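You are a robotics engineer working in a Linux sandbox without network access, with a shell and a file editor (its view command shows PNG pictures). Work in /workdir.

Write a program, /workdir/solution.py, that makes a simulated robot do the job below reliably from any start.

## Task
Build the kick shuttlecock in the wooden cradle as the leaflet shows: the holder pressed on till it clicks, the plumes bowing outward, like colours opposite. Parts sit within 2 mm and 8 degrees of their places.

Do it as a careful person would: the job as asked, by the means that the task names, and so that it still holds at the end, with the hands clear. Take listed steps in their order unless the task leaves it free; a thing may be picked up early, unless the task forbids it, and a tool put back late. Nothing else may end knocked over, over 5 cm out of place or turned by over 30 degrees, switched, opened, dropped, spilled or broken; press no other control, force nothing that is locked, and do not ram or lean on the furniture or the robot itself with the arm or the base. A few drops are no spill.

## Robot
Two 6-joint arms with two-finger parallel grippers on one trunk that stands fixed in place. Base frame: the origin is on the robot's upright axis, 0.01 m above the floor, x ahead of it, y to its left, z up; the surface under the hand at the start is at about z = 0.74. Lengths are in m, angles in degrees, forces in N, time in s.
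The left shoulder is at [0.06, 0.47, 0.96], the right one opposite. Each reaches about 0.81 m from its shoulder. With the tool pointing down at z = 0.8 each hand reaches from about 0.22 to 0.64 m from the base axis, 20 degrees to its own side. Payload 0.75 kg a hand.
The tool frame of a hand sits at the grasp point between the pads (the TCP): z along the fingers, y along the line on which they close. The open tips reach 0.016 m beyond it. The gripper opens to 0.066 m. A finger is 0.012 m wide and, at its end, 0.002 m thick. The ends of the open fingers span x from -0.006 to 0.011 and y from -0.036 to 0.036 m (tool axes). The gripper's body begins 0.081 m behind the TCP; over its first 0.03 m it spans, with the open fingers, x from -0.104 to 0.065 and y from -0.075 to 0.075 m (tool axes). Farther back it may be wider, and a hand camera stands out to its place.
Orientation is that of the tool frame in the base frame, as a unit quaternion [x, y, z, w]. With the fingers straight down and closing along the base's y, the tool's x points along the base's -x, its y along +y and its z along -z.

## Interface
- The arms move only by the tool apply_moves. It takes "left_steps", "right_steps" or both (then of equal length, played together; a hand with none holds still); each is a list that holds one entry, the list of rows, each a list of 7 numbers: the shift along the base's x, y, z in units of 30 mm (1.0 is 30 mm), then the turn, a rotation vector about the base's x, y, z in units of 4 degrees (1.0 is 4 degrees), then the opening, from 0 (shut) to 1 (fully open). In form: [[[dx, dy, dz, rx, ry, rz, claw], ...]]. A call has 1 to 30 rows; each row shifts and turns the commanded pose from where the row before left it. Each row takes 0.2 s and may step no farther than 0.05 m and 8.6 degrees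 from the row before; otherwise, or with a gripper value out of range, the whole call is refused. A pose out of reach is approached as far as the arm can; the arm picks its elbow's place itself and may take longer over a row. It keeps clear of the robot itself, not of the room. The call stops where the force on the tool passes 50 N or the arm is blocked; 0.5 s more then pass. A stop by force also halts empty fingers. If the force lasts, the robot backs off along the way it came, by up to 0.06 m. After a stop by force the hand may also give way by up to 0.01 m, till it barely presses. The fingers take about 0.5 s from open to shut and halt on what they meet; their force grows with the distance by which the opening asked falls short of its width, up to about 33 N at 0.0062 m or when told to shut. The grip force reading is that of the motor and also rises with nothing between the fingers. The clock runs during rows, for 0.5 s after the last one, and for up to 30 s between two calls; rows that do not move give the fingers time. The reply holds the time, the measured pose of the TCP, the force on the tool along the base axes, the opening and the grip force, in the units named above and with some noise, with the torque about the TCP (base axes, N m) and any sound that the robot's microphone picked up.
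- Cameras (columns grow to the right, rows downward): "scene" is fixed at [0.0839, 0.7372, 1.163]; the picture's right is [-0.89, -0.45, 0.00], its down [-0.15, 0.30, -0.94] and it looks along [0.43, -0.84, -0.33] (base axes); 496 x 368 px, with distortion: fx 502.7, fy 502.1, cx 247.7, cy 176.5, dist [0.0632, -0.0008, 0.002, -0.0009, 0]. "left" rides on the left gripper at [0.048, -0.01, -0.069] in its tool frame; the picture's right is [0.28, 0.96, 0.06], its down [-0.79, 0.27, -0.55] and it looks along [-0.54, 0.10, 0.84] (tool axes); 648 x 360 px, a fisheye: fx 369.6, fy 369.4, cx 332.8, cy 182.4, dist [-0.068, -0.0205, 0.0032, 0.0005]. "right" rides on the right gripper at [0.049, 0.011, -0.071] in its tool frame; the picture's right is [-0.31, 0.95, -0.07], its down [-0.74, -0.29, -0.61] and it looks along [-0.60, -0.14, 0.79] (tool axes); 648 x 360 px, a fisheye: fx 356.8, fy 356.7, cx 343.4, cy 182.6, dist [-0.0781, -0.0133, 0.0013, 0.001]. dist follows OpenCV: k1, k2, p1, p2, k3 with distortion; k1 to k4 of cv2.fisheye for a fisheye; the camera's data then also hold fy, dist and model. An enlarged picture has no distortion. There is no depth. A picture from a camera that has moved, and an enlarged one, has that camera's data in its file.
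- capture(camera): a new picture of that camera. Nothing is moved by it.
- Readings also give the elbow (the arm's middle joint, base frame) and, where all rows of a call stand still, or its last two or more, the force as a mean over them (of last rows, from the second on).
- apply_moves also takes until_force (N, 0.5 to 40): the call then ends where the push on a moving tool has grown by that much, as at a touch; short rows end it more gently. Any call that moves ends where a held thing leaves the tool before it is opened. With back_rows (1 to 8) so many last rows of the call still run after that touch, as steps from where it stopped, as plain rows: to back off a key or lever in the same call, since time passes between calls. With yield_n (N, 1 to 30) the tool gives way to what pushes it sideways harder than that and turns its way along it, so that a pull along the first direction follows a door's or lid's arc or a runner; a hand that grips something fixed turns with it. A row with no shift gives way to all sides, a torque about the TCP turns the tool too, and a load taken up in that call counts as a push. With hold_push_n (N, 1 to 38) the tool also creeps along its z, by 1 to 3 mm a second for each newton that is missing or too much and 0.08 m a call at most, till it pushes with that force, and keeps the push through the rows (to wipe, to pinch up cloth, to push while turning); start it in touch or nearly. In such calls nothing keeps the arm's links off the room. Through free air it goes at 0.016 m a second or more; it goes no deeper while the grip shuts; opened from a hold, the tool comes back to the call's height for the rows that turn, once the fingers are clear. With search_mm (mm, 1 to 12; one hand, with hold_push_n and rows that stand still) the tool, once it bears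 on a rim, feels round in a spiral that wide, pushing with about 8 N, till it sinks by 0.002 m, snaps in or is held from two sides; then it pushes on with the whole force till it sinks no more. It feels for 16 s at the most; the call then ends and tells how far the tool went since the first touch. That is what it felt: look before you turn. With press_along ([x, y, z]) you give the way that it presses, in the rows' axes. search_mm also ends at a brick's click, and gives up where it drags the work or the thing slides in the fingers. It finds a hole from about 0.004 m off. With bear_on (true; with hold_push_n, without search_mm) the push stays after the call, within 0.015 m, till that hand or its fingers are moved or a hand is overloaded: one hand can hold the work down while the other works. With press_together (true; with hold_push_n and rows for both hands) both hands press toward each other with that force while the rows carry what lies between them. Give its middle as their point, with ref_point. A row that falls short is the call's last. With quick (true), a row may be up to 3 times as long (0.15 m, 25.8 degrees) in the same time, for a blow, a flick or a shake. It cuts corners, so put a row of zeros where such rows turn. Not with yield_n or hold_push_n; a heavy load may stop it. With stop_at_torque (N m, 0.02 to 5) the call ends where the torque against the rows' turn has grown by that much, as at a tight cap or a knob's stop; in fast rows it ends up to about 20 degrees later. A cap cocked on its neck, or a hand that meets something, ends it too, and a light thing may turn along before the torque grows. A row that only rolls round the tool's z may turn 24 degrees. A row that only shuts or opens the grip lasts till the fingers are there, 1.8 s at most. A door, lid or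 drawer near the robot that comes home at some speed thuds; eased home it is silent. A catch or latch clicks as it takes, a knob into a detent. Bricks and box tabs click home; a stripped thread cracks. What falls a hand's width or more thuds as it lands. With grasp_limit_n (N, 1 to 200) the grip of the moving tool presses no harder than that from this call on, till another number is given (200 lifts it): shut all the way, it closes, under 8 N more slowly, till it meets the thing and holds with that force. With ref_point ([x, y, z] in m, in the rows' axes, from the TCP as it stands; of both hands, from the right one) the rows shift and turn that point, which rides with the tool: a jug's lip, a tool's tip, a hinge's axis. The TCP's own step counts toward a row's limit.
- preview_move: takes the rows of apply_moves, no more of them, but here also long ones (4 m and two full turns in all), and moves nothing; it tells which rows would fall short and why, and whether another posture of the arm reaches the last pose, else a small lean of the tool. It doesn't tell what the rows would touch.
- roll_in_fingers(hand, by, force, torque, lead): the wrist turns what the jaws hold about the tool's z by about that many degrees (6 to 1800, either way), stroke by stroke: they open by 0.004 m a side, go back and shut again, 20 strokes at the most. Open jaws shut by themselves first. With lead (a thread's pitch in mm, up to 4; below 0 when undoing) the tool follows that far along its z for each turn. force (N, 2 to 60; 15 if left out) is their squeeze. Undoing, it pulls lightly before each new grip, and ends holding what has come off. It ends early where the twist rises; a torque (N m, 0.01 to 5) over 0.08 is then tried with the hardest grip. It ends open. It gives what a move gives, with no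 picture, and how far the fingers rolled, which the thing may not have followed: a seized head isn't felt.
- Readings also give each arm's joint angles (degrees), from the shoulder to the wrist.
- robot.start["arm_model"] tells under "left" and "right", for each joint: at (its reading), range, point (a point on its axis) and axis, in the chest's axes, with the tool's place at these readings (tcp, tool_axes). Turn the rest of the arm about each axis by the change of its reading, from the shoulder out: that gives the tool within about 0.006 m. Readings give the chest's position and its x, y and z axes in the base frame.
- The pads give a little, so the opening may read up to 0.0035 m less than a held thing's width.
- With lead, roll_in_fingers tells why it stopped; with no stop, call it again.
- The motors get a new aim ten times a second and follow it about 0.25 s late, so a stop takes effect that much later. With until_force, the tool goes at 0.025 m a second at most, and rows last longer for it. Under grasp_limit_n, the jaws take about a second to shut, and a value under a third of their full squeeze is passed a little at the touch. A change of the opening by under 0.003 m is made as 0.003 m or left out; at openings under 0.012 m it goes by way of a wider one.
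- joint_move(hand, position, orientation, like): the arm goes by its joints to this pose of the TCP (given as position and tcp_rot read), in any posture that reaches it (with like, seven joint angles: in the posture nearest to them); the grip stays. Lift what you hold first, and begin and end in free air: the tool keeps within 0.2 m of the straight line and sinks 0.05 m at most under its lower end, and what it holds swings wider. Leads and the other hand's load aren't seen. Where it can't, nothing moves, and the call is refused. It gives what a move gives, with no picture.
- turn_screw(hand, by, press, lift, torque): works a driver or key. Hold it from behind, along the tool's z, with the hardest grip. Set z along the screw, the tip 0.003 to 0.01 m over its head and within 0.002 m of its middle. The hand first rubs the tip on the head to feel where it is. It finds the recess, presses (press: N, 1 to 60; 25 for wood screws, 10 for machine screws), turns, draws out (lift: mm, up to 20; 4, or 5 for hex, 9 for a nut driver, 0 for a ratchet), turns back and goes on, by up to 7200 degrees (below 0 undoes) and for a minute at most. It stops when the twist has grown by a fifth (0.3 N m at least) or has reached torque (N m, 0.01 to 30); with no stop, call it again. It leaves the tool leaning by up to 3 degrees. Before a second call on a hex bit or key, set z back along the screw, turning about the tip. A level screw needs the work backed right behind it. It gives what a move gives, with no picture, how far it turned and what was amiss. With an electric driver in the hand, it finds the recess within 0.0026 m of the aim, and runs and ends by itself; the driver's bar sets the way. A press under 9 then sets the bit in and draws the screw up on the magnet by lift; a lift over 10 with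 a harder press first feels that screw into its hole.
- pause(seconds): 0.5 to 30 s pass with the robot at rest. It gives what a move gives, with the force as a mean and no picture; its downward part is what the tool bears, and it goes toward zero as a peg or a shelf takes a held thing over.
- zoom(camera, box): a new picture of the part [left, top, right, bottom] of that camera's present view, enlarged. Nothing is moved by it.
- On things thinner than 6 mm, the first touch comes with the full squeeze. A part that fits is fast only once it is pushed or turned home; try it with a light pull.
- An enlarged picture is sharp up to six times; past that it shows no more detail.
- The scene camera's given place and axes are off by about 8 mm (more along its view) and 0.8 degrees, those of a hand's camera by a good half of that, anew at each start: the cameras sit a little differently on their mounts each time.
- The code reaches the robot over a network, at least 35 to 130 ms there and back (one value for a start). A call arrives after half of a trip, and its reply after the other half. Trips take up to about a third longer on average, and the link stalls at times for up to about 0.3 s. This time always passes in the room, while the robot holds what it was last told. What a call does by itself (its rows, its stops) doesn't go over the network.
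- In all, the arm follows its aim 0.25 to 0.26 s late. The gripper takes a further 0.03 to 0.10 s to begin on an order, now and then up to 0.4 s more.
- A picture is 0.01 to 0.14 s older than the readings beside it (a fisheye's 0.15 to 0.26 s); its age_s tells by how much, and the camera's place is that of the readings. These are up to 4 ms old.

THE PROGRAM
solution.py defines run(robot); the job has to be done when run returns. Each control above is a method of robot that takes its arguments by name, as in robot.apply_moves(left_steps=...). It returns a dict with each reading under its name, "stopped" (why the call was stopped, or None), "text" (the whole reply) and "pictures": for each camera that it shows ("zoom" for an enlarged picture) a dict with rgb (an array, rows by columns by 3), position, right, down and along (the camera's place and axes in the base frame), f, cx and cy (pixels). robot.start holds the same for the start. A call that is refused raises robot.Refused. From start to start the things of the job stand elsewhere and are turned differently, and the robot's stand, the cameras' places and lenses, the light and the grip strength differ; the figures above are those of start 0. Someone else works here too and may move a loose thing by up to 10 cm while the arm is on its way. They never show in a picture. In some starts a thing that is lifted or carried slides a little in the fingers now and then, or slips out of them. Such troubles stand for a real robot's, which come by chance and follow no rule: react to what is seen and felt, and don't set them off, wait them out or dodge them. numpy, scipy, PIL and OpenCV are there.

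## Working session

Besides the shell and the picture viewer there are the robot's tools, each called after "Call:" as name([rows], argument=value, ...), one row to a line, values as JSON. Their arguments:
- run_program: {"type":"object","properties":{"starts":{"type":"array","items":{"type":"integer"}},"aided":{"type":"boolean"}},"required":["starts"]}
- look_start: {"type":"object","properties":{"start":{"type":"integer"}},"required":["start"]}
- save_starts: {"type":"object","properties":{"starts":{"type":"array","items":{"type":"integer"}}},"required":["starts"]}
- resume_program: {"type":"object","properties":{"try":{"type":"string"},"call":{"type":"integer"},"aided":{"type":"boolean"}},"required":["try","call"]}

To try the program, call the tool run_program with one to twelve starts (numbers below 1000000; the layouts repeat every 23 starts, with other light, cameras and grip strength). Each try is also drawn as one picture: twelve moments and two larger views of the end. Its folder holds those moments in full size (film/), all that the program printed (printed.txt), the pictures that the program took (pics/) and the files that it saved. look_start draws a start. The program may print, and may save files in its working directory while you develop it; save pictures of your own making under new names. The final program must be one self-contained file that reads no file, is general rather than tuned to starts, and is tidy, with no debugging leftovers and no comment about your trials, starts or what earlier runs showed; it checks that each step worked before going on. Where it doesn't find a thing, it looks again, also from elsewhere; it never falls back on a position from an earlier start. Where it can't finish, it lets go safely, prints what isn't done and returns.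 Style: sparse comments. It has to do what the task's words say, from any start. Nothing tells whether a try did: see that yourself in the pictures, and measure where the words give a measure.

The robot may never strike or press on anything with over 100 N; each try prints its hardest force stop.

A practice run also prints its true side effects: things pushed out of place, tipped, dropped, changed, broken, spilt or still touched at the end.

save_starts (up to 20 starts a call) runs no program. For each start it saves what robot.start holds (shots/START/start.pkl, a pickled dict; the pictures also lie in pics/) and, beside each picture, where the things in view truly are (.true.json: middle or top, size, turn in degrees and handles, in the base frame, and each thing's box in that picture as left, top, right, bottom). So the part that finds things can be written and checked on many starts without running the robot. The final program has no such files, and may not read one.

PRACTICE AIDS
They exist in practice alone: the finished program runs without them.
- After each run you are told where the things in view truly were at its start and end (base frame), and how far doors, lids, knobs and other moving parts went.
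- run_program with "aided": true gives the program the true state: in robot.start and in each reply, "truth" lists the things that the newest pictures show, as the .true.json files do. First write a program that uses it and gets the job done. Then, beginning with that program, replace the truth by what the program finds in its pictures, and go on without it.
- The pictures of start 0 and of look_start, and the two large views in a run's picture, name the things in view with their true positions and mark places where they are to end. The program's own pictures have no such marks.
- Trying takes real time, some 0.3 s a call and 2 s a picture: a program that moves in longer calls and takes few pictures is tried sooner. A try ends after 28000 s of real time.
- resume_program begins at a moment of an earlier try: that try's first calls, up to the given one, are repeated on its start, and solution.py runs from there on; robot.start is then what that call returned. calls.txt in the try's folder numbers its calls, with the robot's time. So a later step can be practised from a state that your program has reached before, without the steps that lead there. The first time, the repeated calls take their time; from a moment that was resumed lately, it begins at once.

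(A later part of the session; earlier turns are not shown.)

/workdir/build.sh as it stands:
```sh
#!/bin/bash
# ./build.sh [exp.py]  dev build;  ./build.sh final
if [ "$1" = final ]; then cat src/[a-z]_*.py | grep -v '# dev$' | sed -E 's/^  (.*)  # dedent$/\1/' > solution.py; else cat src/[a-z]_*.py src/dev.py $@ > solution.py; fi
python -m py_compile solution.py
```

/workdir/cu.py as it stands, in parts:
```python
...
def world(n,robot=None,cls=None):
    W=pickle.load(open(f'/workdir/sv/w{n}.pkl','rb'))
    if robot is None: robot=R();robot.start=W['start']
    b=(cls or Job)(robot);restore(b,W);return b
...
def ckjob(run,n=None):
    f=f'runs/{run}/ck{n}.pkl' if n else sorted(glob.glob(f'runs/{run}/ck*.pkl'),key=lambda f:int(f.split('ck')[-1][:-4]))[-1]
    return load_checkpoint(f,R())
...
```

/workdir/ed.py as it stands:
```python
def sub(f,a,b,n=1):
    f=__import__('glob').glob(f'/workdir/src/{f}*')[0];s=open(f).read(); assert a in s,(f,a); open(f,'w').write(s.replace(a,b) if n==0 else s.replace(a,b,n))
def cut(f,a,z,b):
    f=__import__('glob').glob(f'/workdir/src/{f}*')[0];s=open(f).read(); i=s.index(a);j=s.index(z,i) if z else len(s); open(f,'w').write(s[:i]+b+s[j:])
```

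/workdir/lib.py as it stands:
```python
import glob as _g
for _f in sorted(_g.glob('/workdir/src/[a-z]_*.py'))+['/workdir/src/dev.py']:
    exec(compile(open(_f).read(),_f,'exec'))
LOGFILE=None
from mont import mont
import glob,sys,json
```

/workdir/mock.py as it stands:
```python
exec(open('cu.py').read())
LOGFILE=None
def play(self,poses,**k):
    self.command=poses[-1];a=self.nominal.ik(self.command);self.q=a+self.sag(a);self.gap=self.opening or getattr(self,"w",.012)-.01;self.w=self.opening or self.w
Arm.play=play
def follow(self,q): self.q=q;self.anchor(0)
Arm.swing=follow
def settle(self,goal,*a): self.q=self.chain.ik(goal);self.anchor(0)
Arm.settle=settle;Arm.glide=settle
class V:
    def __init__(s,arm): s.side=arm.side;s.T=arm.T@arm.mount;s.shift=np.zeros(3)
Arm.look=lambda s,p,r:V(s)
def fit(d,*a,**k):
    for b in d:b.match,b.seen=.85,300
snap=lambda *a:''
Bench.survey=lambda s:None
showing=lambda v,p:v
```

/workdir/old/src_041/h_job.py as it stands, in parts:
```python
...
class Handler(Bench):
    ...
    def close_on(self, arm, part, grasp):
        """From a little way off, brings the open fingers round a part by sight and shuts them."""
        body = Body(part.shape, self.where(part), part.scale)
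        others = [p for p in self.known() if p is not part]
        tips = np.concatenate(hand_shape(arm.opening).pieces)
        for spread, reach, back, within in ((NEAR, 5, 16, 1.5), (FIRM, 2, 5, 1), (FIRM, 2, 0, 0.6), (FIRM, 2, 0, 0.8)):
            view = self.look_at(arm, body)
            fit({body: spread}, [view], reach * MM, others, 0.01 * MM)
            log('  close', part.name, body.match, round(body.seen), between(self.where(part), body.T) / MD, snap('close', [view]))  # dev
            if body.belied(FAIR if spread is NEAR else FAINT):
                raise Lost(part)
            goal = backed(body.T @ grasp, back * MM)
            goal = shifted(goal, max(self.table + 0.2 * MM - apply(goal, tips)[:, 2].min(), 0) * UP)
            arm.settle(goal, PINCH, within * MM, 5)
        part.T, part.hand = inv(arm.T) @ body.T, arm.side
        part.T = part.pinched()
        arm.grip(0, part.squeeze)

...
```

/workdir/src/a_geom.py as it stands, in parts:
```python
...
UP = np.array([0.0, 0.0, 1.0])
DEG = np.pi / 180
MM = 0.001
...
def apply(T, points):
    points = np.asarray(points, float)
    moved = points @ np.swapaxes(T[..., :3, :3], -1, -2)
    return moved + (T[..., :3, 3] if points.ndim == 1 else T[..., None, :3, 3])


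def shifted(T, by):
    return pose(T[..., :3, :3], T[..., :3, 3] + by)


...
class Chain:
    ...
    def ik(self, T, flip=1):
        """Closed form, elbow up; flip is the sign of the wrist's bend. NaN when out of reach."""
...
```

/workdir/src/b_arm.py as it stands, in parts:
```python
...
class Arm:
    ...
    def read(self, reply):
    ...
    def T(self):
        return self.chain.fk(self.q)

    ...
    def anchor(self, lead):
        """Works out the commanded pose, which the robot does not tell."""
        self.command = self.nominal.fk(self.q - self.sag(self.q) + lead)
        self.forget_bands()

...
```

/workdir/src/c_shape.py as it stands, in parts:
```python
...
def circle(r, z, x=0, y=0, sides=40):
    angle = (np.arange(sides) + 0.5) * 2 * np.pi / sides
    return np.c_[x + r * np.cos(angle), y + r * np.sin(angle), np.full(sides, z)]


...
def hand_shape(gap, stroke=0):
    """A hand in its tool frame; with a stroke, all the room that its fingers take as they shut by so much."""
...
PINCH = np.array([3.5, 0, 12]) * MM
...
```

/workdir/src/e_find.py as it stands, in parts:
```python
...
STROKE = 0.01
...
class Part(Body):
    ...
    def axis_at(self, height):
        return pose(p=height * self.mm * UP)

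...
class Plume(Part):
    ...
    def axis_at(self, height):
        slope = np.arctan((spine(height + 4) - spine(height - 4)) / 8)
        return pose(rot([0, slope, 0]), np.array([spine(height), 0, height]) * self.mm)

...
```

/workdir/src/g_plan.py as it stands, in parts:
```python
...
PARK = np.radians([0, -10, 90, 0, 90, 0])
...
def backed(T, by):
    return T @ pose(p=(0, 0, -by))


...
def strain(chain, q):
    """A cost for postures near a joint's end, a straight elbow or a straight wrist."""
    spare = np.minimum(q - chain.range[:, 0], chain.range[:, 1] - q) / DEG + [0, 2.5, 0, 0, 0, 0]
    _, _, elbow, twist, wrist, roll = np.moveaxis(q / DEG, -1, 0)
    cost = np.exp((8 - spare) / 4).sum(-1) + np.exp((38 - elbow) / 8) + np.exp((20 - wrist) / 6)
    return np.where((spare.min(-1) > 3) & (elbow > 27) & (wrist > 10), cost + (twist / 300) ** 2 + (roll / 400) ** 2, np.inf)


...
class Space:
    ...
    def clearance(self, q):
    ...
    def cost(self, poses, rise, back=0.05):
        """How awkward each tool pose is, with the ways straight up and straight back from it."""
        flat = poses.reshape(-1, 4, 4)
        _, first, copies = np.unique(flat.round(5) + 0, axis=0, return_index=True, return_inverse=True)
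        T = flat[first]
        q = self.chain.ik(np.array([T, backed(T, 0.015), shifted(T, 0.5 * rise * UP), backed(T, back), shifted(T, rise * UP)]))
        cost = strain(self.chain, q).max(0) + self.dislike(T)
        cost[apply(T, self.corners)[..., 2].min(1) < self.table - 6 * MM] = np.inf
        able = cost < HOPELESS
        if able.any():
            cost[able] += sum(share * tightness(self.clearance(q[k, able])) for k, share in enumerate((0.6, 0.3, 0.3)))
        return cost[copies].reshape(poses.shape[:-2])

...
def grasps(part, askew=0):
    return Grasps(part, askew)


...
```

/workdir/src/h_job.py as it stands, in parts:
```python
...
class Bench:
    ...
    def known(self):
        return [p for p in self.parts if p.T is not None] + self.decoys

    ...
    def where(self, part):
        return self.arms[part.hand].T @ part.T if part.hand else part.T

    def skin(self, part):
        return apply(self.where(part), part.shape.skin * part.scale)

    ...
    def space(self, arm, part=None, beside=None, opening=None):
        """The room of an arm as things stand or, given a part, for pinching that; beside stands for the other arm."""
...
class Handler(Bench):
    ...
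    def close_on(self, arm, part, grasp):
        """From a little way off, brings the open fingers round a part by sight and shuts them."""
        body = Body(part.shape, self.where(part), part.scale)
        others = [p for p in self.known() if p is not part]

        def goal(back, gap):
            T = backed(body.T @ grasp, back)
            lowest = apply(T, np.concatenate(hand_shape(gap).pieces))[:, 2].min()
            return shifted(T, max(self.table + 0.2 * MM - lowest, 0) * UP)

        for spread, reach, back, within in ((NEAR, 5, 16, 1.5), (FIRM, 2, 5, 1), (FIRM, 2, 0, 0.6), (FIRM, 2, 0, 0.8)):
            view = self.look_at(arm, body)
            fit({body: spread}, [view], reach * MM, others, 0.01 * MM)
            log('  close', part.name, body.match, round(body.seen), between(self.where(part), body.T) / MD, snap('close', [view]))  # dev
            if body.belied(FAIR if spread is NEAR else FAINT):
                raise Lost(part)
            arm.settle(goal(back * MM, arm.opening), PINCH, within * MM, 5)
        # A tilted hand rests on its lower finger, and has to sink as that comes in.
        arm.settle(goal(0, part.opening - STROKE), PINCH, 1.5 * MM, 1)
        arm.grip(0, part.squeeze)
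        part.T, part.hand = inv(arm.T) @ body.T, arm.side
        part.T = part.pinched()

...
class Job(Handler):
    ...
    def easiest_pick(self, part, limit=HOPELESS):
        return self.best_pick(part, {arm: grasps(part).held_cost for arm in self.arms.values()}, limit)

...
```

```bash
cd /workdir && cat cu.py | head -80; cat t60.py; cat t61.py; cat exp/r26.py; cat resume.txt
```

```text
exec(open('lib.py').read())
class R: pass
def mkarms(start):
    r=R();r.start=start;arms=[Arm(r,s) for s in SIDES];arms[0].other,arms[1].other=arms[1],arms[0];return arms
def load(n):
    L=pickle.load(open(f'sv/c{n}.pkl','rb'));arms=mkarms(L['start'])
    for a in arms: a.correct(L['err'][a.side]);a.white=L['white'][a.side]
    return L,arms,[unpack(d) for d in L['views']]
def upgrade(v,arms):
    v.shift=np.zeros(2);v.joints={s:np.radians([0,-10,90,0,90,0]) for s in SIDES};v.joints[v.side]=v.reading;v.gaps={s:OPEN for s in SIDES};v.locate(arms[SIDES.index(v.side)])
def close0():
    S,arms,_=load(0)
    C=[unpack(d) for d in pickle.load(open('runs/012_start0/log.pkl','rb'))['close']]
    for v in C: upgrade(v,arms)
    for i in range(15,45):
        v=C[i];v.joints['right']=C[i//3*3+2].reading;v.gaps['right']=v.toolgap;v.locate(arms[SIDES.index(v.side)])
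    return arms,C,S
def world(n,robot=None,cls=None):
    W=pickle.load(open(f'/workdir/sv/w{n}.pkl','rb'))
    if robot is None: robot=R();robot.start=W['start']
    b=(cls or Job)(robot);restore(b,W);return b
def zooms(run): return sorted([f for f in glob.glob(f'runs/{run}/pics/*_zoom.png') if '/000_' not in f],key=lambda f:int(f.split('/')[-1].split('_')[0]))
def ckjob(run,n=None):
    f=f'runs/{run}/ck{n}.pkl' if n else sorted(glob.glob(f'runs/{run}/ck*.pkl'),key=lambda f:int(f.split('ck')[-1][:-4]))[-1]
    return load_checkpoint(f,R())
def snapped(run,k,job=None):
    job=job or ckjob(run);S=pickle.load(open(f'runs/{run}/s{k:03d}.pkl','rb'));Z=zooms(run);V=[]
    for d in S['views']:
        v=View.__new__(View);v.__dict__.update(d);f=min(Z[d['number']:d['number']+2],key=lambda f:(lambda J:abs(J['f']-d['f'])+1000*norm(J['position']-(job.arms[d['side']].nominal.fk(d['joints'][d['side']])@job.arms[d['side']].given_mount)[:3,3]))(json.load(open(f[:-3]+'json'))));v.rgb=cv2.imread(f)[...,::-1].copy();V.append(v)
    for p,d in zip(job.parts,S['parts']): p.__dict__.update(d)
    for s,a in job.arms.items(): a.q,a.gap=V[-1].joints[s],V[-1].gaps[s]
    return job,V,S['before']
def picview(job,f,side,gap=None):
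    J=json.load(open(f[:-3]+'json'));J['rgb']=cv2.imread(f)[...,::-1].copy();a=job.arms[side]
    a.q=a.nominal.ik(a.picture_pose(J)@inv(a.given_mount));a.q=a.nominal.refine(a.picture_pose(J)@inv(a.given_mount),a.q)
    if gap is not None: a.gap=gap
    return View(J,a,a.q)
def show(tiles,c=4):
    while len(tiles)%c: tiles.append(tiles[0]*0)
    cv2.imwrite('/tmp/m.png',np.vstack([np.hstack(tiles[i:i+c]) for i in range(0,len(tiles),c)])[...,::-1])
def moves(run):
    out=[]
    with open(f'runs/{run}/moves.pkl','rb') as f:
        while True:
            try: out.append(pickle.load(f))
            except EOFError: return out
exec(open('mock.py').read())
LOGFILE='/tmp/t60.log'
for n in sys.argv[1:]:
    b=world(n)
    for a in b.arms.values(): a.q=PARK;a.anchor(0)
    def costs(ps): return [round(float(b.best_pick(p,{a:grasps(p).held_cost for a in b.arms.values()})[0]),1) for p in ps]
    d=[int(norm(b.skin(p)[:,:2]-b.cradle.T[:2,3]).min()/MM) for p in b.plumes]
    ds=[int(norm(apply(p.T,p.axis_at(30)[:3,3])[:2]-b.cradle.T[:2,3])/MM) for p in b.plumes]
    t=time.time();c0=costs(b.plumes);t=time.time()-t
    for p in b.order[:5]:
        base,s=b.seats(p);p.T=base.T@s[0];p.seat=s[0]
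    c1=costs(b.plumes)
    for p in b.order[5:7]:
        base,s=b.seats(p);p.T=base.T@s[0];p.seat=s[0]
    c2=[]
    for p,o in (b.plumes[2:],b.plumes[:1:-1]):
        T=o.T;base,s=b.seats(o);o.T=base.T@s[s[:,0,3].argmax()];c2+=costs([p]);o.T=T
    print(n,d,ds,c0,c1,c2,round(t),flush=True)
exec(open('cu.py').read())
r='%s_start%s'%tuple(sys.argv[1].split(':'));job=ckjob(r)
for m in moves(r):
    if any(int(a)<=m['n']<=int(b) for a,b in zip(sys.argv[2::2],sys.argv[3::2])):
        T=job.arms[m['side']].chain.fk(m['q']); print(m['n'],m['side'][0],m['kind'],m['rows'],((apply(T,PINCH)-job.table*UP)/MM).round(1),m['wrench'][:3],(m['q']/DEG).round(1))

_dj = dev_job
def dev_job(robot):
    job = _dj(robot); p = job.washer
    p.aims = p.aims[0] @ p.outcomes(); p.T = None; DEV['known'] = False
    return job
/workdir/runs/041_start26/ck366.pkl
```

```bash
cd /workdir && cat > t67.py <<'EOF'
exec(open('mock.py').read())
LOGFILE='/tmp/t67.log'
def jobof(a):
    if ':' in a:
        r='%s_start%s'%tuple(a.split(':')[:2]); n=min(int(f.split('ck')[-1][:-4]) for f in glob.glob(f'runs/{r}/ck*.pkl')) if a.count(':')<2 else int(a.split(':')[2])
        return ckjob(r,n)
    return world(a)
for a in sys.argv[1:]:
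    b=jobof(a)
    for arm in b.arms.values(): arm.q=PARK;arm.anchor(0)
    p=max(b.plumes,key=lambda p:b.skin(p)[:,0].mean() if p.T is not None else 0)
    print(a,p.name,'table',b.table,[ (apply(p.T,p.axis_at(h)[:3,3])/MM-[0,0,b.table/MM]).round(0).tolist() for h in (0,11,29,44,52,70,93,107,120)], p.T[:3,0])
    rows=[]
    for askew in p.skews:
        g=grasps(p,askew) if askew else grasps(p)
        for arm in b.arms.values():
            sp=b.space(arm,p,opening=g.opening);T=p.T@g.first
            c=sp.cost(T,0.04,0.022)
            for k in np.nonzero(c+g.first_cost<30)[0]:
                low=apply(T[k],np.concatenate(hand_shape(g.opening).pieces))[:,2].min()
                q=arm.chain.ik(T[k])
                rows.append((c[k]+g.first_cost[k],arm.side,askew,round(apply(g.first[k],PINCH)[2]/p.mm),'raise %.1f'%((b.table+0.2*MM-low)/MM),'first %.1f'%g.first_cost[k],'strain %.1f'%strain(arm.chain,q),'clear %.1f'%(sp.clearance(q[None])[0]/MM),T[k][:3,2].round(2),T[k][:3,1].round(2),(q/DEG).round(0)))
    rows.sort(key=lambda r:r[0])
    seen={}
    for r in rows:
        key=(r[1],r[3]);seen[key]=seen.get(key,0)+1
        if seen[key]<=3: print('%.1f'%r[0],*r[1:])
EOF
OMP_NUM_THREADS=1 python t67.py 3 041:26
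```

```text
3 green plume table 0.7603645739005302 [[647.0, 33.0, 3.0], [646.0, 22.0, 6.0], [646.0, 5.0, 10.0], [647.0, -11.0, 13.0], [647.0, -19.0, 14.0], [651.0, -38.0, 14.0], [657.0, -62.0, 13.0], [662.0, -78.0, 10.0], [669.0, -93.0, 6.0]] [ 0.7  -0.19 -0.69]
10.4 right 0 52 raise -4.6 first 1.3 strain 4.4 clear -3.2 [ 0.54  0.49 -0.68] [0.72 0.14 0.68] [35. 69. 39. 12. 28. 98.]
10.6 right 0 52 raise -4.6 first 1.3 strain 4.6 clear -3.2 [ 0.54  0.49 -0.68] [-0.72 -0.14 -0.68] [ 36.  69.  39.  11.  28. -80.]
11.7 left -30 11 raise 3.7 first 4.1 strain 4.4 clear -1.7 [ 0.6  -0.48 -0.64] [0.77 0.56 0.3 ] [ 37.  68.  45.   6.  17. -30.]
13.2 left -30 29 raise -0.3 first 4.0 strain 6.4 clear -1.5 [ 0.63 -0.49 -0.6 ] [0.75 0.58 0.31] [ 39.  69.  42.  -0.  15. -23.]
14.1 left -45 11 raise 0.3 first 6.6 strain 4.2 clear -1.7 [ 0.54 -0.54 -0.64] [0.71 0.71 0.  ] [ 36.  68.  44.  23.  19. -29.]
22.5 left -15 11 raise 3.7 first 2.2 strain 4.6 clear -6.9 [ 0.52 -0.52 -0.67] [0.85 0.34 0.4 ] [ 36.  69.  41.  18.  23. -57.]
041:26 green plume table 0.7606929627854646 [[645.0, 33.0, 3.0], [644.0, 22.0, 5.0], [643.0, 4.0, 8.0], [644.0, -11.0, 10.0], [644.0, -19.0, 11.0], [648.0, -38.0, 12.0], [655.0, -63.0, 12.0], [661.0, -78.0, 10.0], [669.0, -92.0, 8.0]] [ 0.88 -0.15 -0.45]
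12.9 left -30 11 raise 5.1 first 4.6 strain 4.6 clear -2.5 [ 0.6  -0.4  -0.69] [0.77 0.52 0.37] [ 39.  69.  40.  -7.  25. -21.]
13.5 left -30 11 raise 5.2 first 4.6 strain 4.4 clear -2.6 [ 0.62 -0.46 -0.64] [0.77 0.52 0.37] [ 38.  67.  47.  -1.  15. -27.]
15.3 left -45 11 raise 2.2 first 7.4 strain 4.0 clear -2.2 [ 0.56 -0.52 -0.64] [0.73 0.68 0.08] [ 36.  68.  45.  18.  18. -28.]
27.3 left -15 29 raise 1.9 first 2.6 strain 6.0 clear -7.2 [ 0.55 -0.6  -0.58] [0.83 0.31 0.47] [ 36.  69.  44.  36.  15. -76.]
```

```bash
cd /workdir && cat > t68.py <<'EOF'
exec(open('mock.py').read())
LOGFILE='/tmp/t67.log'
r='041_start26';b=ckjob(r,366)
im=np.full((900,900,3),255,np.uint8)
def px(p): return np.c_[(0.3-p[:,1])*1500,(0.85-p[:,0])*1500].astype(int)
R_=b.room[np.argsort(b.room[:,2])]
for (u,v),z in zip(px(R_),R_[:,2]):
    h=int(np.clip((z-b.table)/0.1,0,1)*255);cv2.circle(im,(int(u),int(v)),3,(255-h,100,h),-1)
for p in b.known():
    for u,v in px(b.skin(p)): cv2.circle(im,(int(u),int(v)),1,(0,0,0),-1)
cv2.imwrite('/tmp/m.png',im)
print(b.arms['left'].chain.range/DEG)
EOF
OMP_NUM_THREADS=1 python t68.py; ls runs/041_start26 | grep -v -E '^s[0-9]|^ck' 
```

```text
[[-175.  175.]
 [-104.   70.]
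 [   2.  178.]
 [-175.  175.]
 [-105.  126.]
 [-175.  175.]]
calls.txt
film
film.png
log.txt
moves.pkl
pics
printed.txt
solution.py
times.txt
views1.pkl
views10.pkl
views11.pkl
views12.pkl
views2.pkl
views3.pkl
views4.pkl
views5.pkl
views6.pkl
views7.pkl
views8.pkl
views9.pkl
```

View /tmp/m.png

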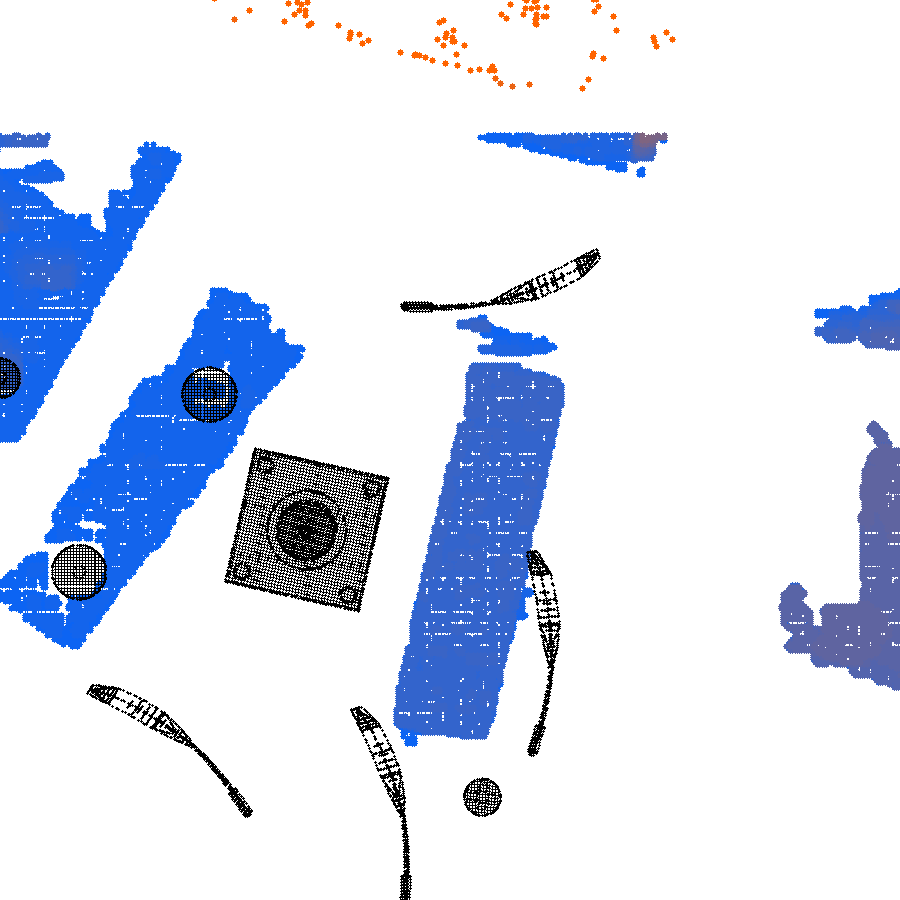

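```bash
cd /workdir && cat > t69.py <<'EOF'
exec(open('mock.py').read())
LOGFILE='/tmp/t67.log'
def jobof(a):
    if ':' in a:
        r='%s_start%s'%tuple(a.split(':')[:2]); n=min(int(f.split('ck')[-1][:-4]) for f in glob.glob(f'runs/{r}/ck*.pkl')) if a.count(':')<2 else int(a.split(':')[2])
        return ckjob(r,n)
    return world(a)
for a in sys.argv[1:]:
    b=jobof(a)
    for arm in b.arms.values(): arm.q=PARK;arm.anchor(0)
    out=[]
    for p in b.plumes:
        if p.T is None or p.seat is not None: continue
        c,arm,g,o=b.easiest_pick(p)
        if arm is None: out.append('NONE');continue
        T=p.T@g;low=apply(T,np.concatenate(hand_shape(o).pieces))[:,2].min()
        out.append('%.1f'%c+(' (%s o%d h%d r%.1f y%.2f)'%(arm.side[0],o/MM,apply(g,PINCH)[2]/p.mm,(b.table-low)/MM,abs(T[2,1])) if c>3 or (b.table-low)*abs(T[2,1])>0.3*MM else ''))
    print(a,' '.join(out),flush=True)
EOF
L="0 1 2 3 4 5 6 7 8 9 10 12 13 14 15 16 17 18 19"; M="041:20 041:21 041:22 041:26 041:27 041:33 041:34 041:36 041:40 041:41"
(OMP_NUM_THREADS=1 python t69.py $L > /tmp/a1.txt &  OMP_NUM_THREADS=1 python t69.py $M > /tmp/a2.txt; wait)
cat > /tmp/e.py <<'EOF'
from ed import *
sub('g_','''        cost[apply(T, self.corners)[..., 2].min(1) < self.table - 6 * MM] = np.inf
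''','''        sunk = self.table - apply(T, self.corners)[..., 2].min(1)
        # A hand that rests on the table with one finger alone shuts above what lies there.
        cost += np.where(sunk < 6 * MM, (sunk.clip(0, STROKE * abs(T[:, 2, 1])) / (1.2 * MM)) ** 2, np.inf)
''')
cut('h_','''
        def goal(back, gap):
''','''        for spread, reach, back, within in''','')
sub('h_','''            arm.settle(goal(back * MM, arm.opening), PINCH, within * MM, 5)
        # A tilted hand rests on its lower finger, and has to sink as that comes in.
        arm.settle(goal(0, part.opening - STROKE), PINCH, 1.5 * MM, 1)
''','''            goal = backed(body.T @ grasp, back * MM)
            lowest = apply(goal, np.concatenate(hand_shape(arm.opening).pieces))[:, 2].min()
            arm.settle(shifted(goal, max(self.table + 0.2 * MM - lowest, 0) * UP), PINCH, within * MM, 5)
''')
EOF
PYTHONPATH=. python /tmp/e.py; ./build.sh; grep -n -A18 "def close_on" src/h_job.py
(OMP_NUM_THREADS=1 python t69.py $L > /tmp/b1.txt &  OMP_NUM_THREADS=1 python t69.py $M > /tmp/b2.txt; wait); cat /tmp/a1.txt /tmp/a2.txt > /tmp/a.txt; cat /tmp/b1.txt /tmp/b2.txt > /tmp/b.txt; cat /tmp/b.txt; echo; diff /tmp/a.txt /tmp/b.txt | grep '^<'
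```

```text
233:    def close_on(self, arm, part, grasp):
234-        """From a little way off, brings the open fingers round a part by sight and shuts them."""
235-        body = Body(part.shape, self.where(part), part.scale)
236-        others = [p for p in self.known() if p is not part]
237-        for spread, reach, back, within in ((NEAR, 5, 16, 1.5), (FIRM, 2, 5, 1), (FIRM, 2, 0, 0.6), (FIRM, 2, 0, 0.8)):
238-            view = self.look_at(arm, body)
239-            fit({body: spread}, [view], reach * MM, others, 0.01 * MM)
240-            log('  close', part.name, body.match, round(body.seen), between(self.where(part), body.T) / MD, snap('close', [view]))  # dev
241-            if body.belied(FAIR if spread is NEAR else FAINT):
242-                raise Lost(part)
243-            goal = backed(body.T @ grasp, back * MM)
244-            lowest = apply(goal, np.concatenate(hand_shape(arm.opening).pieces))[:, 2].min()
245-            arm.settle(shifted(goal, max(self.table + 0.2 * MM - lowest, 0) * UP), PINCH, within * MM, 5)
246-        arm.grip(0, part.squeeze)
247-        part.T, part.hand = inv(arm.T) @ body.T, arm.side
248-        part.T = part.pinched()
249-
250-    def refit(self, part, views, reach, wobble, starts, stack=()):
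251-        """Fits a part and the stack to the views; where the part matches badly, it is tried from other starts too."""
0 9.1 (r o18 h44 r-1.8 y0.62) 1.1 0.4 1.3
1 0.5 0.5 1.3 0.8
2 0.5 0.9 0.7 0.7
3 0.6 0.4 10.4 (r o13 h52 r-4.8 y0.68) 2.0
4 1.9 0.5 0.4 3.6 (l o13 h29 r-6.3 y0.16)
5 1.0 1.3 3.0 (l o13 h93 r-2.9 y0.50) 0.5
6 1.5 0.4 1.1 3.4 (l o13 h93 r-2.3 y0.52)
7 0.5 1.0 0.8 0.5
8 2.9 1.9 3.1 (l o13 h44 r-1.1 y0.72) 0.7
9 1.0 1.2 0.4 0.8
10 0.5 0.8 1.3 2.4
12 0.2 1.7 0.5 0.7
13 0.2 0.5 1.9 0.9
14 0.5 2.4 0.4 1.4
15 0.5 0.5 0.4 0.4
16 0.6 0.4 1.4 0.9
17 0.7 0.5 0.7 0.3
18 0.5 0.8 0.6 1.7
19 2.1 0.6 0.5 0.6
041:20 2.7 0.6 1.2 1.2
041:21 0.9 0.4 1.3 0.8
041:22 0.5 1.3 1.5 0.9
041:26 1.7 0.6 15.7 (l o28 h11 r2.0 y0.08) 1.9
041:27 0.5 1.8 0.4 3.2 (l o13 h28 r-6.4 y0.10)
041:33 0.6 0.5 1.1 2.5
041:34 0.5 0.5 0.2 1.0
041:36 0.5 0.2 1.9 0.9
041:40 0.4 0.5 0.7 0.3
041:41 1.0 0.6 0.5 2.1

< 041:22 0.5 1.2 1.5 0.9
< 041:26 1.7 0.6 12.9 (l o23 h11 r4.9 y0.37) 1.9
```

```bash
cd /workdir && sed -n '1,9p;17,25p;33,41p;168,178p' runs/043_start26/log.txt | cut -c1-200; ./build.sh exp/r26.py
```

```text
[72]   stack #1
[72]     rubber foot 0.54 180.343 [-0.83  0.33  0.39 -0.35 -0.27  0.01]
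[72] feather holder [0.81]
[72] red disc [0.87]
[73] yellow disc [0.86]
[73] pink plume [0.76 0.73]
[74] green plume [0.85 0.82]
[79] steel washer [0.77 0.44 0.42 0.38]
[87] CHECKPOINT 416 survey 1 of 24 views
[204]   stack #6
[204]     rubber foot 0.727 125.507 [-0.84  0.33  0.42 -0.38 -0.31  0.01]
[204] feather holder [0.79]
[204] red disc [0.87]
[204] yellow disc [0.85]
[205] pink plume [0.77 0.69]
[209] green plume [0.85 0.81]
[215] steel washer [0.81 0.46 0.38 0.35 0.32 0.31 0.3 ]
[223] CHECKPOINT 490 survey 2 of 22 views
[328]   stack #11
[328]     rubber foot 0.737 129.732 [-0.82  0.32  0.42 -0.38 -0.33  0.01]
[328] feather holder [0.81]
[328] red disc [0.86]
[329] yellow disc [0.86]
[337] pink plume [0.76 0.33 0.25 0.25 0.23 0.15 0.14 0.11 0.09]
[341] green plume [0.85 0.78]
[347] steel washer [0.79 0.45 0.45 0.43 0.33 0.23]
[355] CHECKPOINT 568 survey 3 of 24 views
[859] TROUBLE the pink plume is not to be seen build>mount
[928]   stack #66
[928]     pink plume 0.825 452.765 [-0.38 -0.78  0.57 -4.55  0.17 -1.09]
[928]     feather holder 0.798 372.332 [-0.84  0.    0.08  0.22 -0.16 -0.57]
[933] pink plume [0.7  0.16 0.13]
[933] green plume [0.85 0.83]
[941] CHECKPOINT 851 survey 4 of 24 views
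[943]   hemmed green plume 43.5 43.5
[944]   direct [0.74 0.95]
[947] pick pink plume right 3.191 0.013 [ 0.23 -0.   29.52] [ 0.16  0.02 -0.99] [68.55 47.84 69.6  -8.53 61.52 74.69]
[957]   close pink plume 0.862 113 [-1.4   1.15 -0.88 -0.1  -0.37  0.38] #67
```

Call:
resume_program(try="041_start26", call=366)

```text
start 26: the program ran to its end; ended at 1776 s after 551 calls; force stops 0; side effects: none; picture: runs/044_start26/film.png
truly, at the start (base frame, m): rubber foot middle [0.605, 0.055, 0.771], turned 151.0 degrees; steel washer middle [0.525, 0.198, 0.777], turned 40.0 degrees; red disc middle [0.584, 0.154, 0.778], turned -127.0 degrees; yellow disc middle [0.467, 0.243, 0.778], turned 36.0 degrees; pink plume middle [0.41, -0.059, 0.763], turned 67.0 degrees; green plume middle [0.655, -0.04, 0.763], turned -11.0 degrees; pink plume middle [0.307, 0.043, 0.763], turned 81.0 degrees; green plume middle [0.531, 0.03, 0.771], turned 43.0 degrees; feather holder middle [0.314, -0.025, 0.771], turned -96.0 degrees; feather block middle [0.477, -0.024, 0.769], turned -103.0 degrees; peg board middle [0.531, 0.195, 0.77], turned -127.0 degrees; folded red t-shirt middle [0.502, -0.322, 0.789], turned -102.0 degrees; folded red t-shirt middle [0.505, -0.319, 0.768], turned -105.0 degrees; tension disc middle [0.597, 0.294, 0.777], turned 60.0 degrees; tension buffer middle [0.655, 0.26, 0.772], turned 60.0 degrees; tension disc middle [0.627, 0.347, 0.777], turned 60.0 degrees
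truly, at the end (base frame, m): rubber foot middle [0.494, 0.091, 0.783], turned 81.0 degrees; steel washer middle [0.494, 0.09, 0.781], turned 136.0 degrees; red disc middle [0.494, 0.09, 0.784], turned -96.0 degrees; yellow disc middle [0.494, 0.091, 0.787], turned -6.0 degrees; pink plume middle [0.491, 0.059, 0.863], turned -102.0 degrees; green plume middle [0.464, 0.098, 0.863], turned 168.0 degrees; pink plume middle [0.503, 0.121, 0.863], turned 78.0 degrees; green plume middle [0.525, 0.082, 0.863], turned -12.0 degrees; feather holder middle [0.494, 0.091, 0.801], turned -102.0 degrees; folded red t-shirt middle [0.502, -0.322, 0.789], turned -102.0 degrees; folded red t-shirt middle [0.505, -0.319, 0.768], turned -105.0 degrees; tension disc middle [0.627, 0.347, 0.777], turned 60.0 degrees; tension disc middle [0.597, 0.294, 0.777], turned 60.0 degrees
The shuttlecock is built.
```

```bash
cd /workdir; ./build.sh; grep -n -E "pick|TROUBLE|hold |put down|hemmed|handover|CHECK|NOTE|pressed|plume \[" runs/044*/log.txt | cut -c1-170 | head -70
```

```text
6:[58] pink plume [0.76 0.74]
7:[59] green plume [0.85 0.82]
9:[71] CHECKPOINT 416 survey 1 of 24 views
11:[88] pick steel washer left 1.044 0.038 [0.   0.   1.02] [ 0.2  -0.23 -0.95] [39.8  42.78 75.74  5.15 43.76  1.18]
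17:[116]   hold 27.6 [-0.29  0.19 -0.36  5.15 -3.08  5.99] pinch [ 0.17 -0.49  0.16]
19:[116] CHECKPOINT 430 held steel washer
33:[160] CHECKPOINT 459 done steel washer
35:[161] pick red disc left 0.635 0.046 [0.   0.   1.53] [ 0.18 -0.29 -0.94] [ 27.32  52.37  60.72  14.3   49.99 -38.63]
41:[183]   hold 35.5 [ 0.08  0.1   0.35 -0.23 -0.04  0.08] pinch [-0.39  0.25  1.71]
43:[183] CHECKPOINT 478 held red disc
56:[226] CHECKPOINT 504 done red disc
58:[228] pick yellow disc left 0.507 0.046 [ 0.   -0.    1.53] [ 0.17  0.   -0.98] [30.96 31.85 99.01 -6.87 40.53 37.58]
65:[242]   hold 36.0 [-0.33  0.09  0.55 -0.28 -0.5   0.05] pinch [-0.35 -0.18  1.88]
67:[243] CHECKPOINT 519 held yellow disc
80:[292] CHECKPOINT 545 done yellow disc
82:[294] pick feather holder left 0.283 0.034 [ 0.  -0.  17.3] [ 0.14 -0.1  -0.98] [64.24 46.86 70.83 -5.13 53.4  30.71]
88:[310]   hold 23.3 [ 0.42  0.23 -0.07 -0.06  0.06  0.02] pinch [-0.67  0.14 16.96]
90:[310] CHECKPOINT 566 held feather holder
103:[410]   NOTE 1174.3 None snap
104:[410]   pressed 16 [ 1.5 -1.3 16.2] [496.47  95.66 819.19] [-0.11  0.03 -3.98]
107:[432] CHECKPOINT 596 done feather holder
109:[434] pick pink plume left 1.109 0.013 [ 1.83  0.   44.79] [-0.21 -0.26 -0.94] [54.54 40.15 87.98 26.07 49.11 38.49]
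116:[452]   hold 1.9 [ 0.78  0.63  0.26 -0.68 -0.34  0.95] pinch [ 2.26 -0.61 45.85]
118:[452] CHECKPOINT 616 held pink plume
132:[497] CHECKPOINT 643 done pink plume
134:[501] pick pink plume right 4.388 0.013 [ 0.23  0.   29.52] [ 0.1  -0.28 -0.95] [  57.36   53.2    60.83  -13.06   79.99 -101.38]
140:[522]   hold 1.7 [-0.14  0.28 -0.96 -1.   -2.34  0.34] pinch [ 0.69  0.85 29.67]
142:[522] handover 0.987 [ 16.35  22.91 106.91  66.31  67.05  96.78] [  47.18   51.6    65.76  116.24   45.8  -116.55] [ 0.41 -0.19  0.91] [19.09  0.   94.66]
144:[537]   hold 1.7 [ 1.03 -0.09  0.86  0.15  0.37 -0.31] pinch [ 0.38  1.48 28.62]
150:[550]   hold 1.0 [-0.93 -2.49  0.48  1.53 -0.36 -0.97] pinch [19.73 -0.29 95.19]
152:[550] CHECKPOINT 685 held pink plume
166:[621] CHECKPOINT 718 done pink plume
168:[625] pick green plume left 4.719 0.013 [ 1.83 -0.   44.79] [ 0.48  0.14 -0.87] [ 62.79  30.38 112.68 -46.92  40.94 -36.38]
174:[642]   hold 1.9 [ 1.05 -1.08 -1.76  1.03 -2.51  2.01] pinch [ 1.93  0.32 44.94]
176:[642] handover 1.228 [ 54.04  43.7   79.4  137.29  42.72 -65.92] [ 14.28  13.77 120.96  78.29  89.97 -20.19] [ 0.38 -0.13  0.98] [ 37.67   0.   122.14]
179:[656]   hold 1.9 [ 0.61 -0.89 -2.15 -4.13 -4.53 -1.01] pinch [ 1.75  1.2  45.41]
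185:[671]   hold 0.5 [ 0.88 -2.19  7.88  1.29  2.48  0.52] pinch [ 38.39  -2.11 121.97]
187:[671] CHECKPOINT 757 held green plume
203:[740] CHECKPOINT 786 done green plume
205:[741] pick green plume right 20.961 0.013 [ 3.18  0.   52.93] [ 0.56  0.53 -0.64] [34.56 67.74 44.41 21.2  21.8  86.46]
211:[759]   hold 1.9 [-3.6   0.26  0.05 -0.55 -2.37 -0.78] pinch [-0.06 -0.43 48.76]
213:[759] handover 1.178 [ 17.9   48.39  78.37  87.71  88.18 150.53] [  64.37   56.11   67.69 -120.9    50.48   51.4 ] [ 0.48 -0.12  0.92] [ 0.23  0.   29.52]
215:[775]   hold 1.9 [ 1.86  0.26 -4.79  0.98  6.57  1.33] pinch [-0.68 -0.38 47.04]
221:[794]   hold 1.9 [-0.04  0.15 -0.38  0.38  0.6   0.1 ] pinch [-0.26  0.12 29.85]
223:[794] CHECKPOINT 835 held green plume
240:[881] CHECKPOINT 867 done green plume
247:[949] pink plume [0.78]
248:[956] CHECKPOINT 916 survey 2 of 22 views
249:[956] CHECKPOINT 916 done pink plume
```

View /workdir/runs/044_start26/film.png

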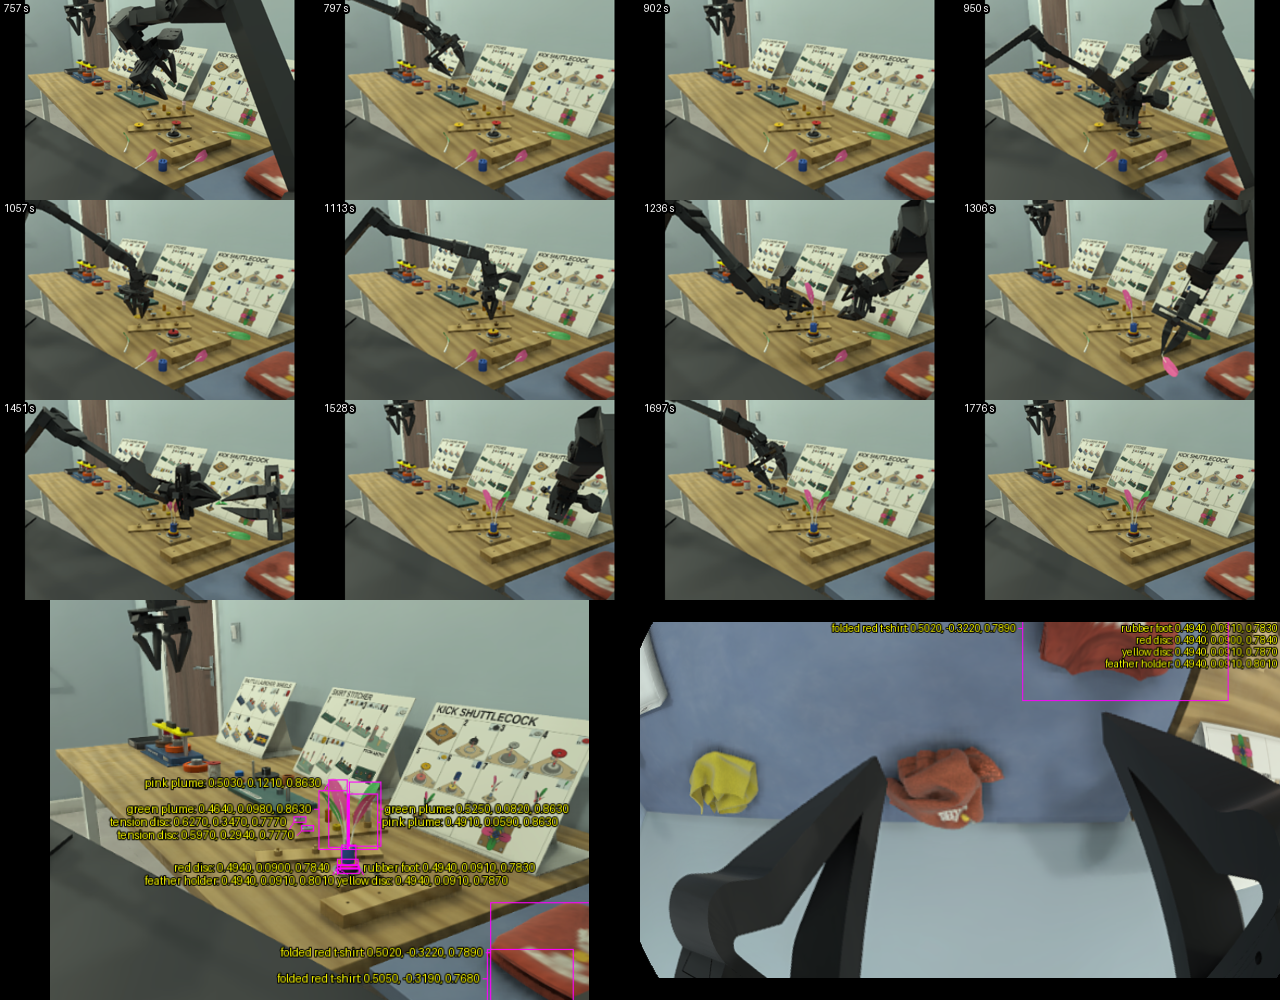

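```bash
cd /workdir; sed -n '240,250p' runs/044_start26/log.txt | cut -c1-170; cat src/d_fit.py | sed -n 1,190p
```

```text
[881] CHECKPOINT 867 done green plume
[948]   stack #107
[948]     green plume 0.768 558.867 [-0.82  0.85  0.49  2.49  3.94  0.21]
[948]     green plume 0.721 376.286 [ 0.51  0.04 -0.06 -1.   -4.46  0.68]
[948]     pink plume 0.797 488.156 [-0.55 -0.34  0.01 -4.12  2.13  0.51]
[948]     pink plume 0.28 508.153 [  1.06   0.4    0.53   2.94  -2.62 -13.07]
[948]     feather holder 0.745 322.124 [ 0.35 -0.    0.61 -0.05  0.29 -0.08]
[949] pink plume [0.78]
[956] CHECKPOINT 916 survey 2 of 22 views
[956] CHECKPOINT 916 done pink plume


# ---------------------------------------------------------------- fitting shapes to pictures

# So many neighbouring points of an outline share their error.
ALIKE = 8
# Ranges of hue, saturation and value, with the leaflet's paper as white.
COLOURS = {
    'pink': ((320, 352), (0.38, 2), (0.3, 9)),
    'green': ((92, 146), (0.3, 2), (0.2, 9)),
    'red': ((351, 369), (0.55, 2), (0.3, 9)),
    'yellow': ((44, 58), (0.57, 2), (0.45, 9)),
    'blue': ((214, 246), (0.42, 2), (0.12, 9)),
    'black': (None, (-1, 0.3), (-1, 0.36)),
    'white': (None, (-1, 0.17), (0.5, 9)),
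    'steel': (None, (-1, 0.19), (0.45, 9)),
    'wood': ((28, 46), (0.28, 0.7), (0.2, 9)),
}


def likeness(colour, rgb, shade=0.0):
    """How well pixels go with a colour; shade is what they count if only shadow or glare explains them."""
    h, s, v = np.moveaxis(cv2.cvtColor(np.float32(rgb), cv2.COLOR_RGB2HSV), -1, 0)
    hue, saturation, value = COLOURS[colour]

    def within(x, limits, soft):
        return np.clip(1 + np.minimum(x - limits[0], limits[1] - x) / soft, 0, 1)

    lit, shaded = within(v, value, 0.1), within(2.5 * v, value, 0.15)
    like = np.maximum(within(s, saturation, 0.13) * lit, shade * within(s, saturation, 0.28) * np.maximum(lit, shaded))
    if hue:
        middle = (hue[0] + hue[1]) / 2
        like *= within(middle + wrap(h - middle, 360), hue, 4 + (hue[1] - hue[0]) / 5)
    return like


class Body:
    """A shape at a pose T, given in the base frame or, while it is held, in that hand's tool frame."""
    squash = match = seen = 0.0

    def __init__(self, shape, T=None, scale=1.0, hand=None):
        self.shape, self.T, self.scale, self.hand = shape, T, scale, hand

    @property
    def pivot(self):
        """The point at which the body is pinched or stands, else its middle."""
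        return apply(inv(self.T), PINCH) if self.hand else self.shape.middle * self.scale * (self.T[2, 2] < 0.9)

    @property
    def merit(self):
        return self.match * self.seen / (self.seen + 30)

    def belied(self, least):
        """Whether the last fit speaks against this pose, which it cannot if it saw little of the body."""
        return self.match < least * self.seen / (self.seen + 30)

    def pose_in(self, view):
        return view.tools[self.hand] @ self.T if self.hand else self.T

    def local(self, view, points):
        return apply(inv(self.pose_in(view)), points) / self.scale

    def shows(self, colour, point):
        gaps = self.shape.gaps(apply(inv(self.T), point) / self.scale)
        return np.any((gaps < 4 * MM) & (self.shape.paint == colour))


class Outline:
    """The edges of a body that one view shows, with the picture's likeliest edges near each."""

    def __init__(self, body, view, others, reach):
        self.body, self.view, self.squash = body, view, body.squash if body.hand else 0
        shape, T, eye = body.shape, body.pose_in(view), view.T[:3, 3]
        own_eye = body.local(view, eye)
        facing = dot(shape.normals, unit(own_eye - shape.points))
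        rim = (facing[0] * facing[1] < 0) | ((shape.owner < 0) & (facing[0] > 0.15))
        crease = (facing.min(0) > 0.1) & (dot(*shape.normals) < 0.5)
        i = np.flatnonzero(rim | crease)
        world = apply(T, body.scale * shape.points[i])
        uv = view.project(world)
        seen = np.all((uv > 4) & (uv < view.size - 5), axis=1)
        i, world = i[seen], world[seen]
        lifted = shape.points[i] + (shape.owner[i] < 0)[:, None] * shape.normals[0, i] * 0.1 * MM
        hidden = shape.crossed(lifted, own_eye, 0.03 * MM) & (shape.owner[i, None] != np.arange(len(shape.first)))
        hidden = hidden.any(1) | view.behind_hands(world)
        for other in others:
            if other is not body:
                hidden |= other.shape.crossed(other.local(view, world), other.local(view, eye), -0.1 * MM).any(1)
        self.i, world = i[~hidden], world[~hidden]
        self.rim = rim[self.i]
        if not len(world):
            return
        self.uv = view.project(world)
        along = view.project(world + shape.steps[self.i] @ T[:3, :3].T) - self.uv
        outward = view.project(world + MM * shape.out[self.i] @ T[:3, :3].T) - self.uv
        self.normal = unit(along[:, ::-1] * [1, -1])
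        self.normal *= np.where(dot(self.normal, outward) < 0, -1, 1)[:, None]
        breadth = np.clip(3 * facing[:, self.i].max(0) + 5 * (1 + dot(*shape.normals[:, self.i])), 0, 1)
        self.weight = np.minimum(norm(along) / 4, 1) * np.where(self.rim, 1, 0.5) * breadth ** 2
        self.distance = norm(world - eye).mean()
        self.zoom = view.f / self.distance
        self.find_edges(max((reach + self.squash) * self.zoom, 3))

    def find_edges(self, span):
        step = max(span / 20, 1)
        n = int(span / step) + 4
        line = np.float32(self.uv[:, None] + (step * np.arange(-n, n + 1))[:, None] * self.normal[:, None])
        rgb = cv2.remap(self.view.image, line, None, cv2.INTER_LINEAR, borderMode=cv2.BORDER_REPLICATE)
        colours, like = self.body.shape.colour[self.i], np.zeros(rgb.shape[:2])
        for colour in set(colours):
            like[colours == colour] = likeness(colour, rgb[colours == colour], 0.5)

        def at(array, shift):
            return array[:, 3 + shift:2 * n - 2 + shift]

        before, here, after = (norm(at(rgb, k + 1) - at(rgb, k - 1)) for k in (-1, 0, 1))
        contrast = norm(at(rgb, 2) - at(rgb, -2)) / (0.1 + norm(at(rgb, 0)))
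        inside, outside = np.maximum(at(like, -1), at(like, -2)), np.minimum(at(like, 2), at(like, 3))
        score = inside * (1 - 0.6 * outside) * np.clip((contrast - 0.03) / 0.2, 0, 1)
        score *= (here >= before) & (here > after)
        place = step * (np.arange(3 - n, n - 2) + (after - before) / np.maximum(2 * (2 * here - before - after), 1e-6))
        best = np.argsort(-score, axis=1)[:, :4]
        self.score = np.take_along_axis(score, best, 1)
        self.place = np.take_along_axis(place, best, 1) * (self.score > 0)

    def variance(self, width):
        return ((width + self.squash) * self.zoom) ** 2 + 0.8 ** 2

    def pull(self, width):
        """Per edge point: where it is, how far off the picture's edge lies in pixels, and the trust in that."""
        world = apply(self.body.pose_in(self.view), self.body.scale * self.body.shape.points[self.i])
        miss = self.place - dot(self.view.project(world) - self.uv, self.normal)[:, None]
        trust = self.score * np.exp(-0.5 * miss ** 2 / self.variance(width))
        total = trust.sum(1)
        return world, dot(trust, miss) / (total + 1e-9), total / (total + 0.1) * self.weight


def fit(doubts, views, reach, others=(), wobble=0.4 * MM):
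    """Moves bodies onto their edges in the views and notes how much of each is seen, and what share of that matches.

    doubts gives for each body the spread of its shift, its turn about its pivot and its scale; each view may be off by wobble.
    """
    bodies = list(doubts)
    first, pivots = [(b.T, b.scale) for b in bodies], {b: pose(p=b.pivot) for b in bodies}
    for view in views:
        view.shift = np.zeros(3)
    n, spread = 7 * len(bodies), np.r_[np.ravel([doubts[b] for b in bodies]), np.repeat(wobble * np.ones(len(views)), 3)]
    while True:
        outlines = [Outline(b, v, {*bodies, *others}, reach) for b in bodies for v in views]
        outlines = [o for o in outlines if len(o.i) > 3]
        for width in reach * np.geomspace(0.6, 0.15, 7):
            off = [np.r_[between(T @ pivots[b], b.T @ pivots[b]), b.scale - scale] for b, (T, scale) in zip(bodies, first)]
            H, g = np.diag(spread ** -2), -np.concatenate(off + [v.shift for v in views]) / spread ** 2
            for o in outlines:
                world, miss, trust = o.pull(width)
                T, camera = o.body.pose_in(o.view), o.view.T
                local = apply(inv(camera), world)
                slope = np.c_[o.normal, -dot(o.normal, local[:, :2]) / local[:, 2]] * o.view.f / local[:, 2:]
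                carrier = T[:3, :3] @ o.body.T[:3, :3].T
                slope, lever = slope @ camera[:3, :3].T @ carrier, (world - T[:3, 3]) @ carrier
                turning = np.cross(lever - o.body.T[:3, :3] @ pivots[o.body][:3, 3], slope)
                J = np.c_[slope, turning, dot(slope, lever) / o.body.scale, -slope @ carrier.T]
                k = np.r_[7 * bodies.index(o.body) + np.arange(7), n + 3 * views.index(o.view) + np.arange(3)]
                trust = trust / o.variance(width) / ALIKE
                H[np.ix_(k, k)] += J.T @ (J * trust[:, None])
                g[k] += J.T @ (trust * miss)
            change = np.linalg.solve(H, g)
            for body, step in zip(bodies, change[:n].reshape(-1, 7)):
                body.T, body.scale = nudged(body.T @ pivots[body], step[:6]) @ inv(pivots[body]), body.scale + step[6]
            for view, step in zip(views, change[n:].reshape(-1, 3)):
                view.shift = view.shift + step
        if reach < 0.9 * MM:
            break
        reach = max(reach / 2, 0.8 * MM)
    fit.outlines, fit.cov = outlines, inv(H)  # dev
    for body, (T, _) in zip(bodies, first):
        if body.shape.round:
            body.T = body.T @ turn('z', between(inv(T) @ body.T, pose())[5])
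        body.match, body.seen = match([o for o in outlines if o.body is body])


def match(outlines):
    """The matching share of some outlines, as a geometric mean over their colours, and their length."""
    if not outlines:
        return 0.0, 0.0
    colour = np.concatenate([o.body.shape.colour[o.i] for o in outlines])
    trust = np.concatenate([o.pull(0.2 * MM)[2] * o.rim for o in outlines])
    weight = np.concatenate([o.weight * o.rim for o in outlines])
    good, length = np.transpose([(trust[colour == c].sum(), weight[colour == c].sum()) for c in set(colour)])
    return float(np.exp(np.average(np.log((good + 1) / (length + 5)), weights=np.clip(length, 1, 60)))), float(length.sum())
```

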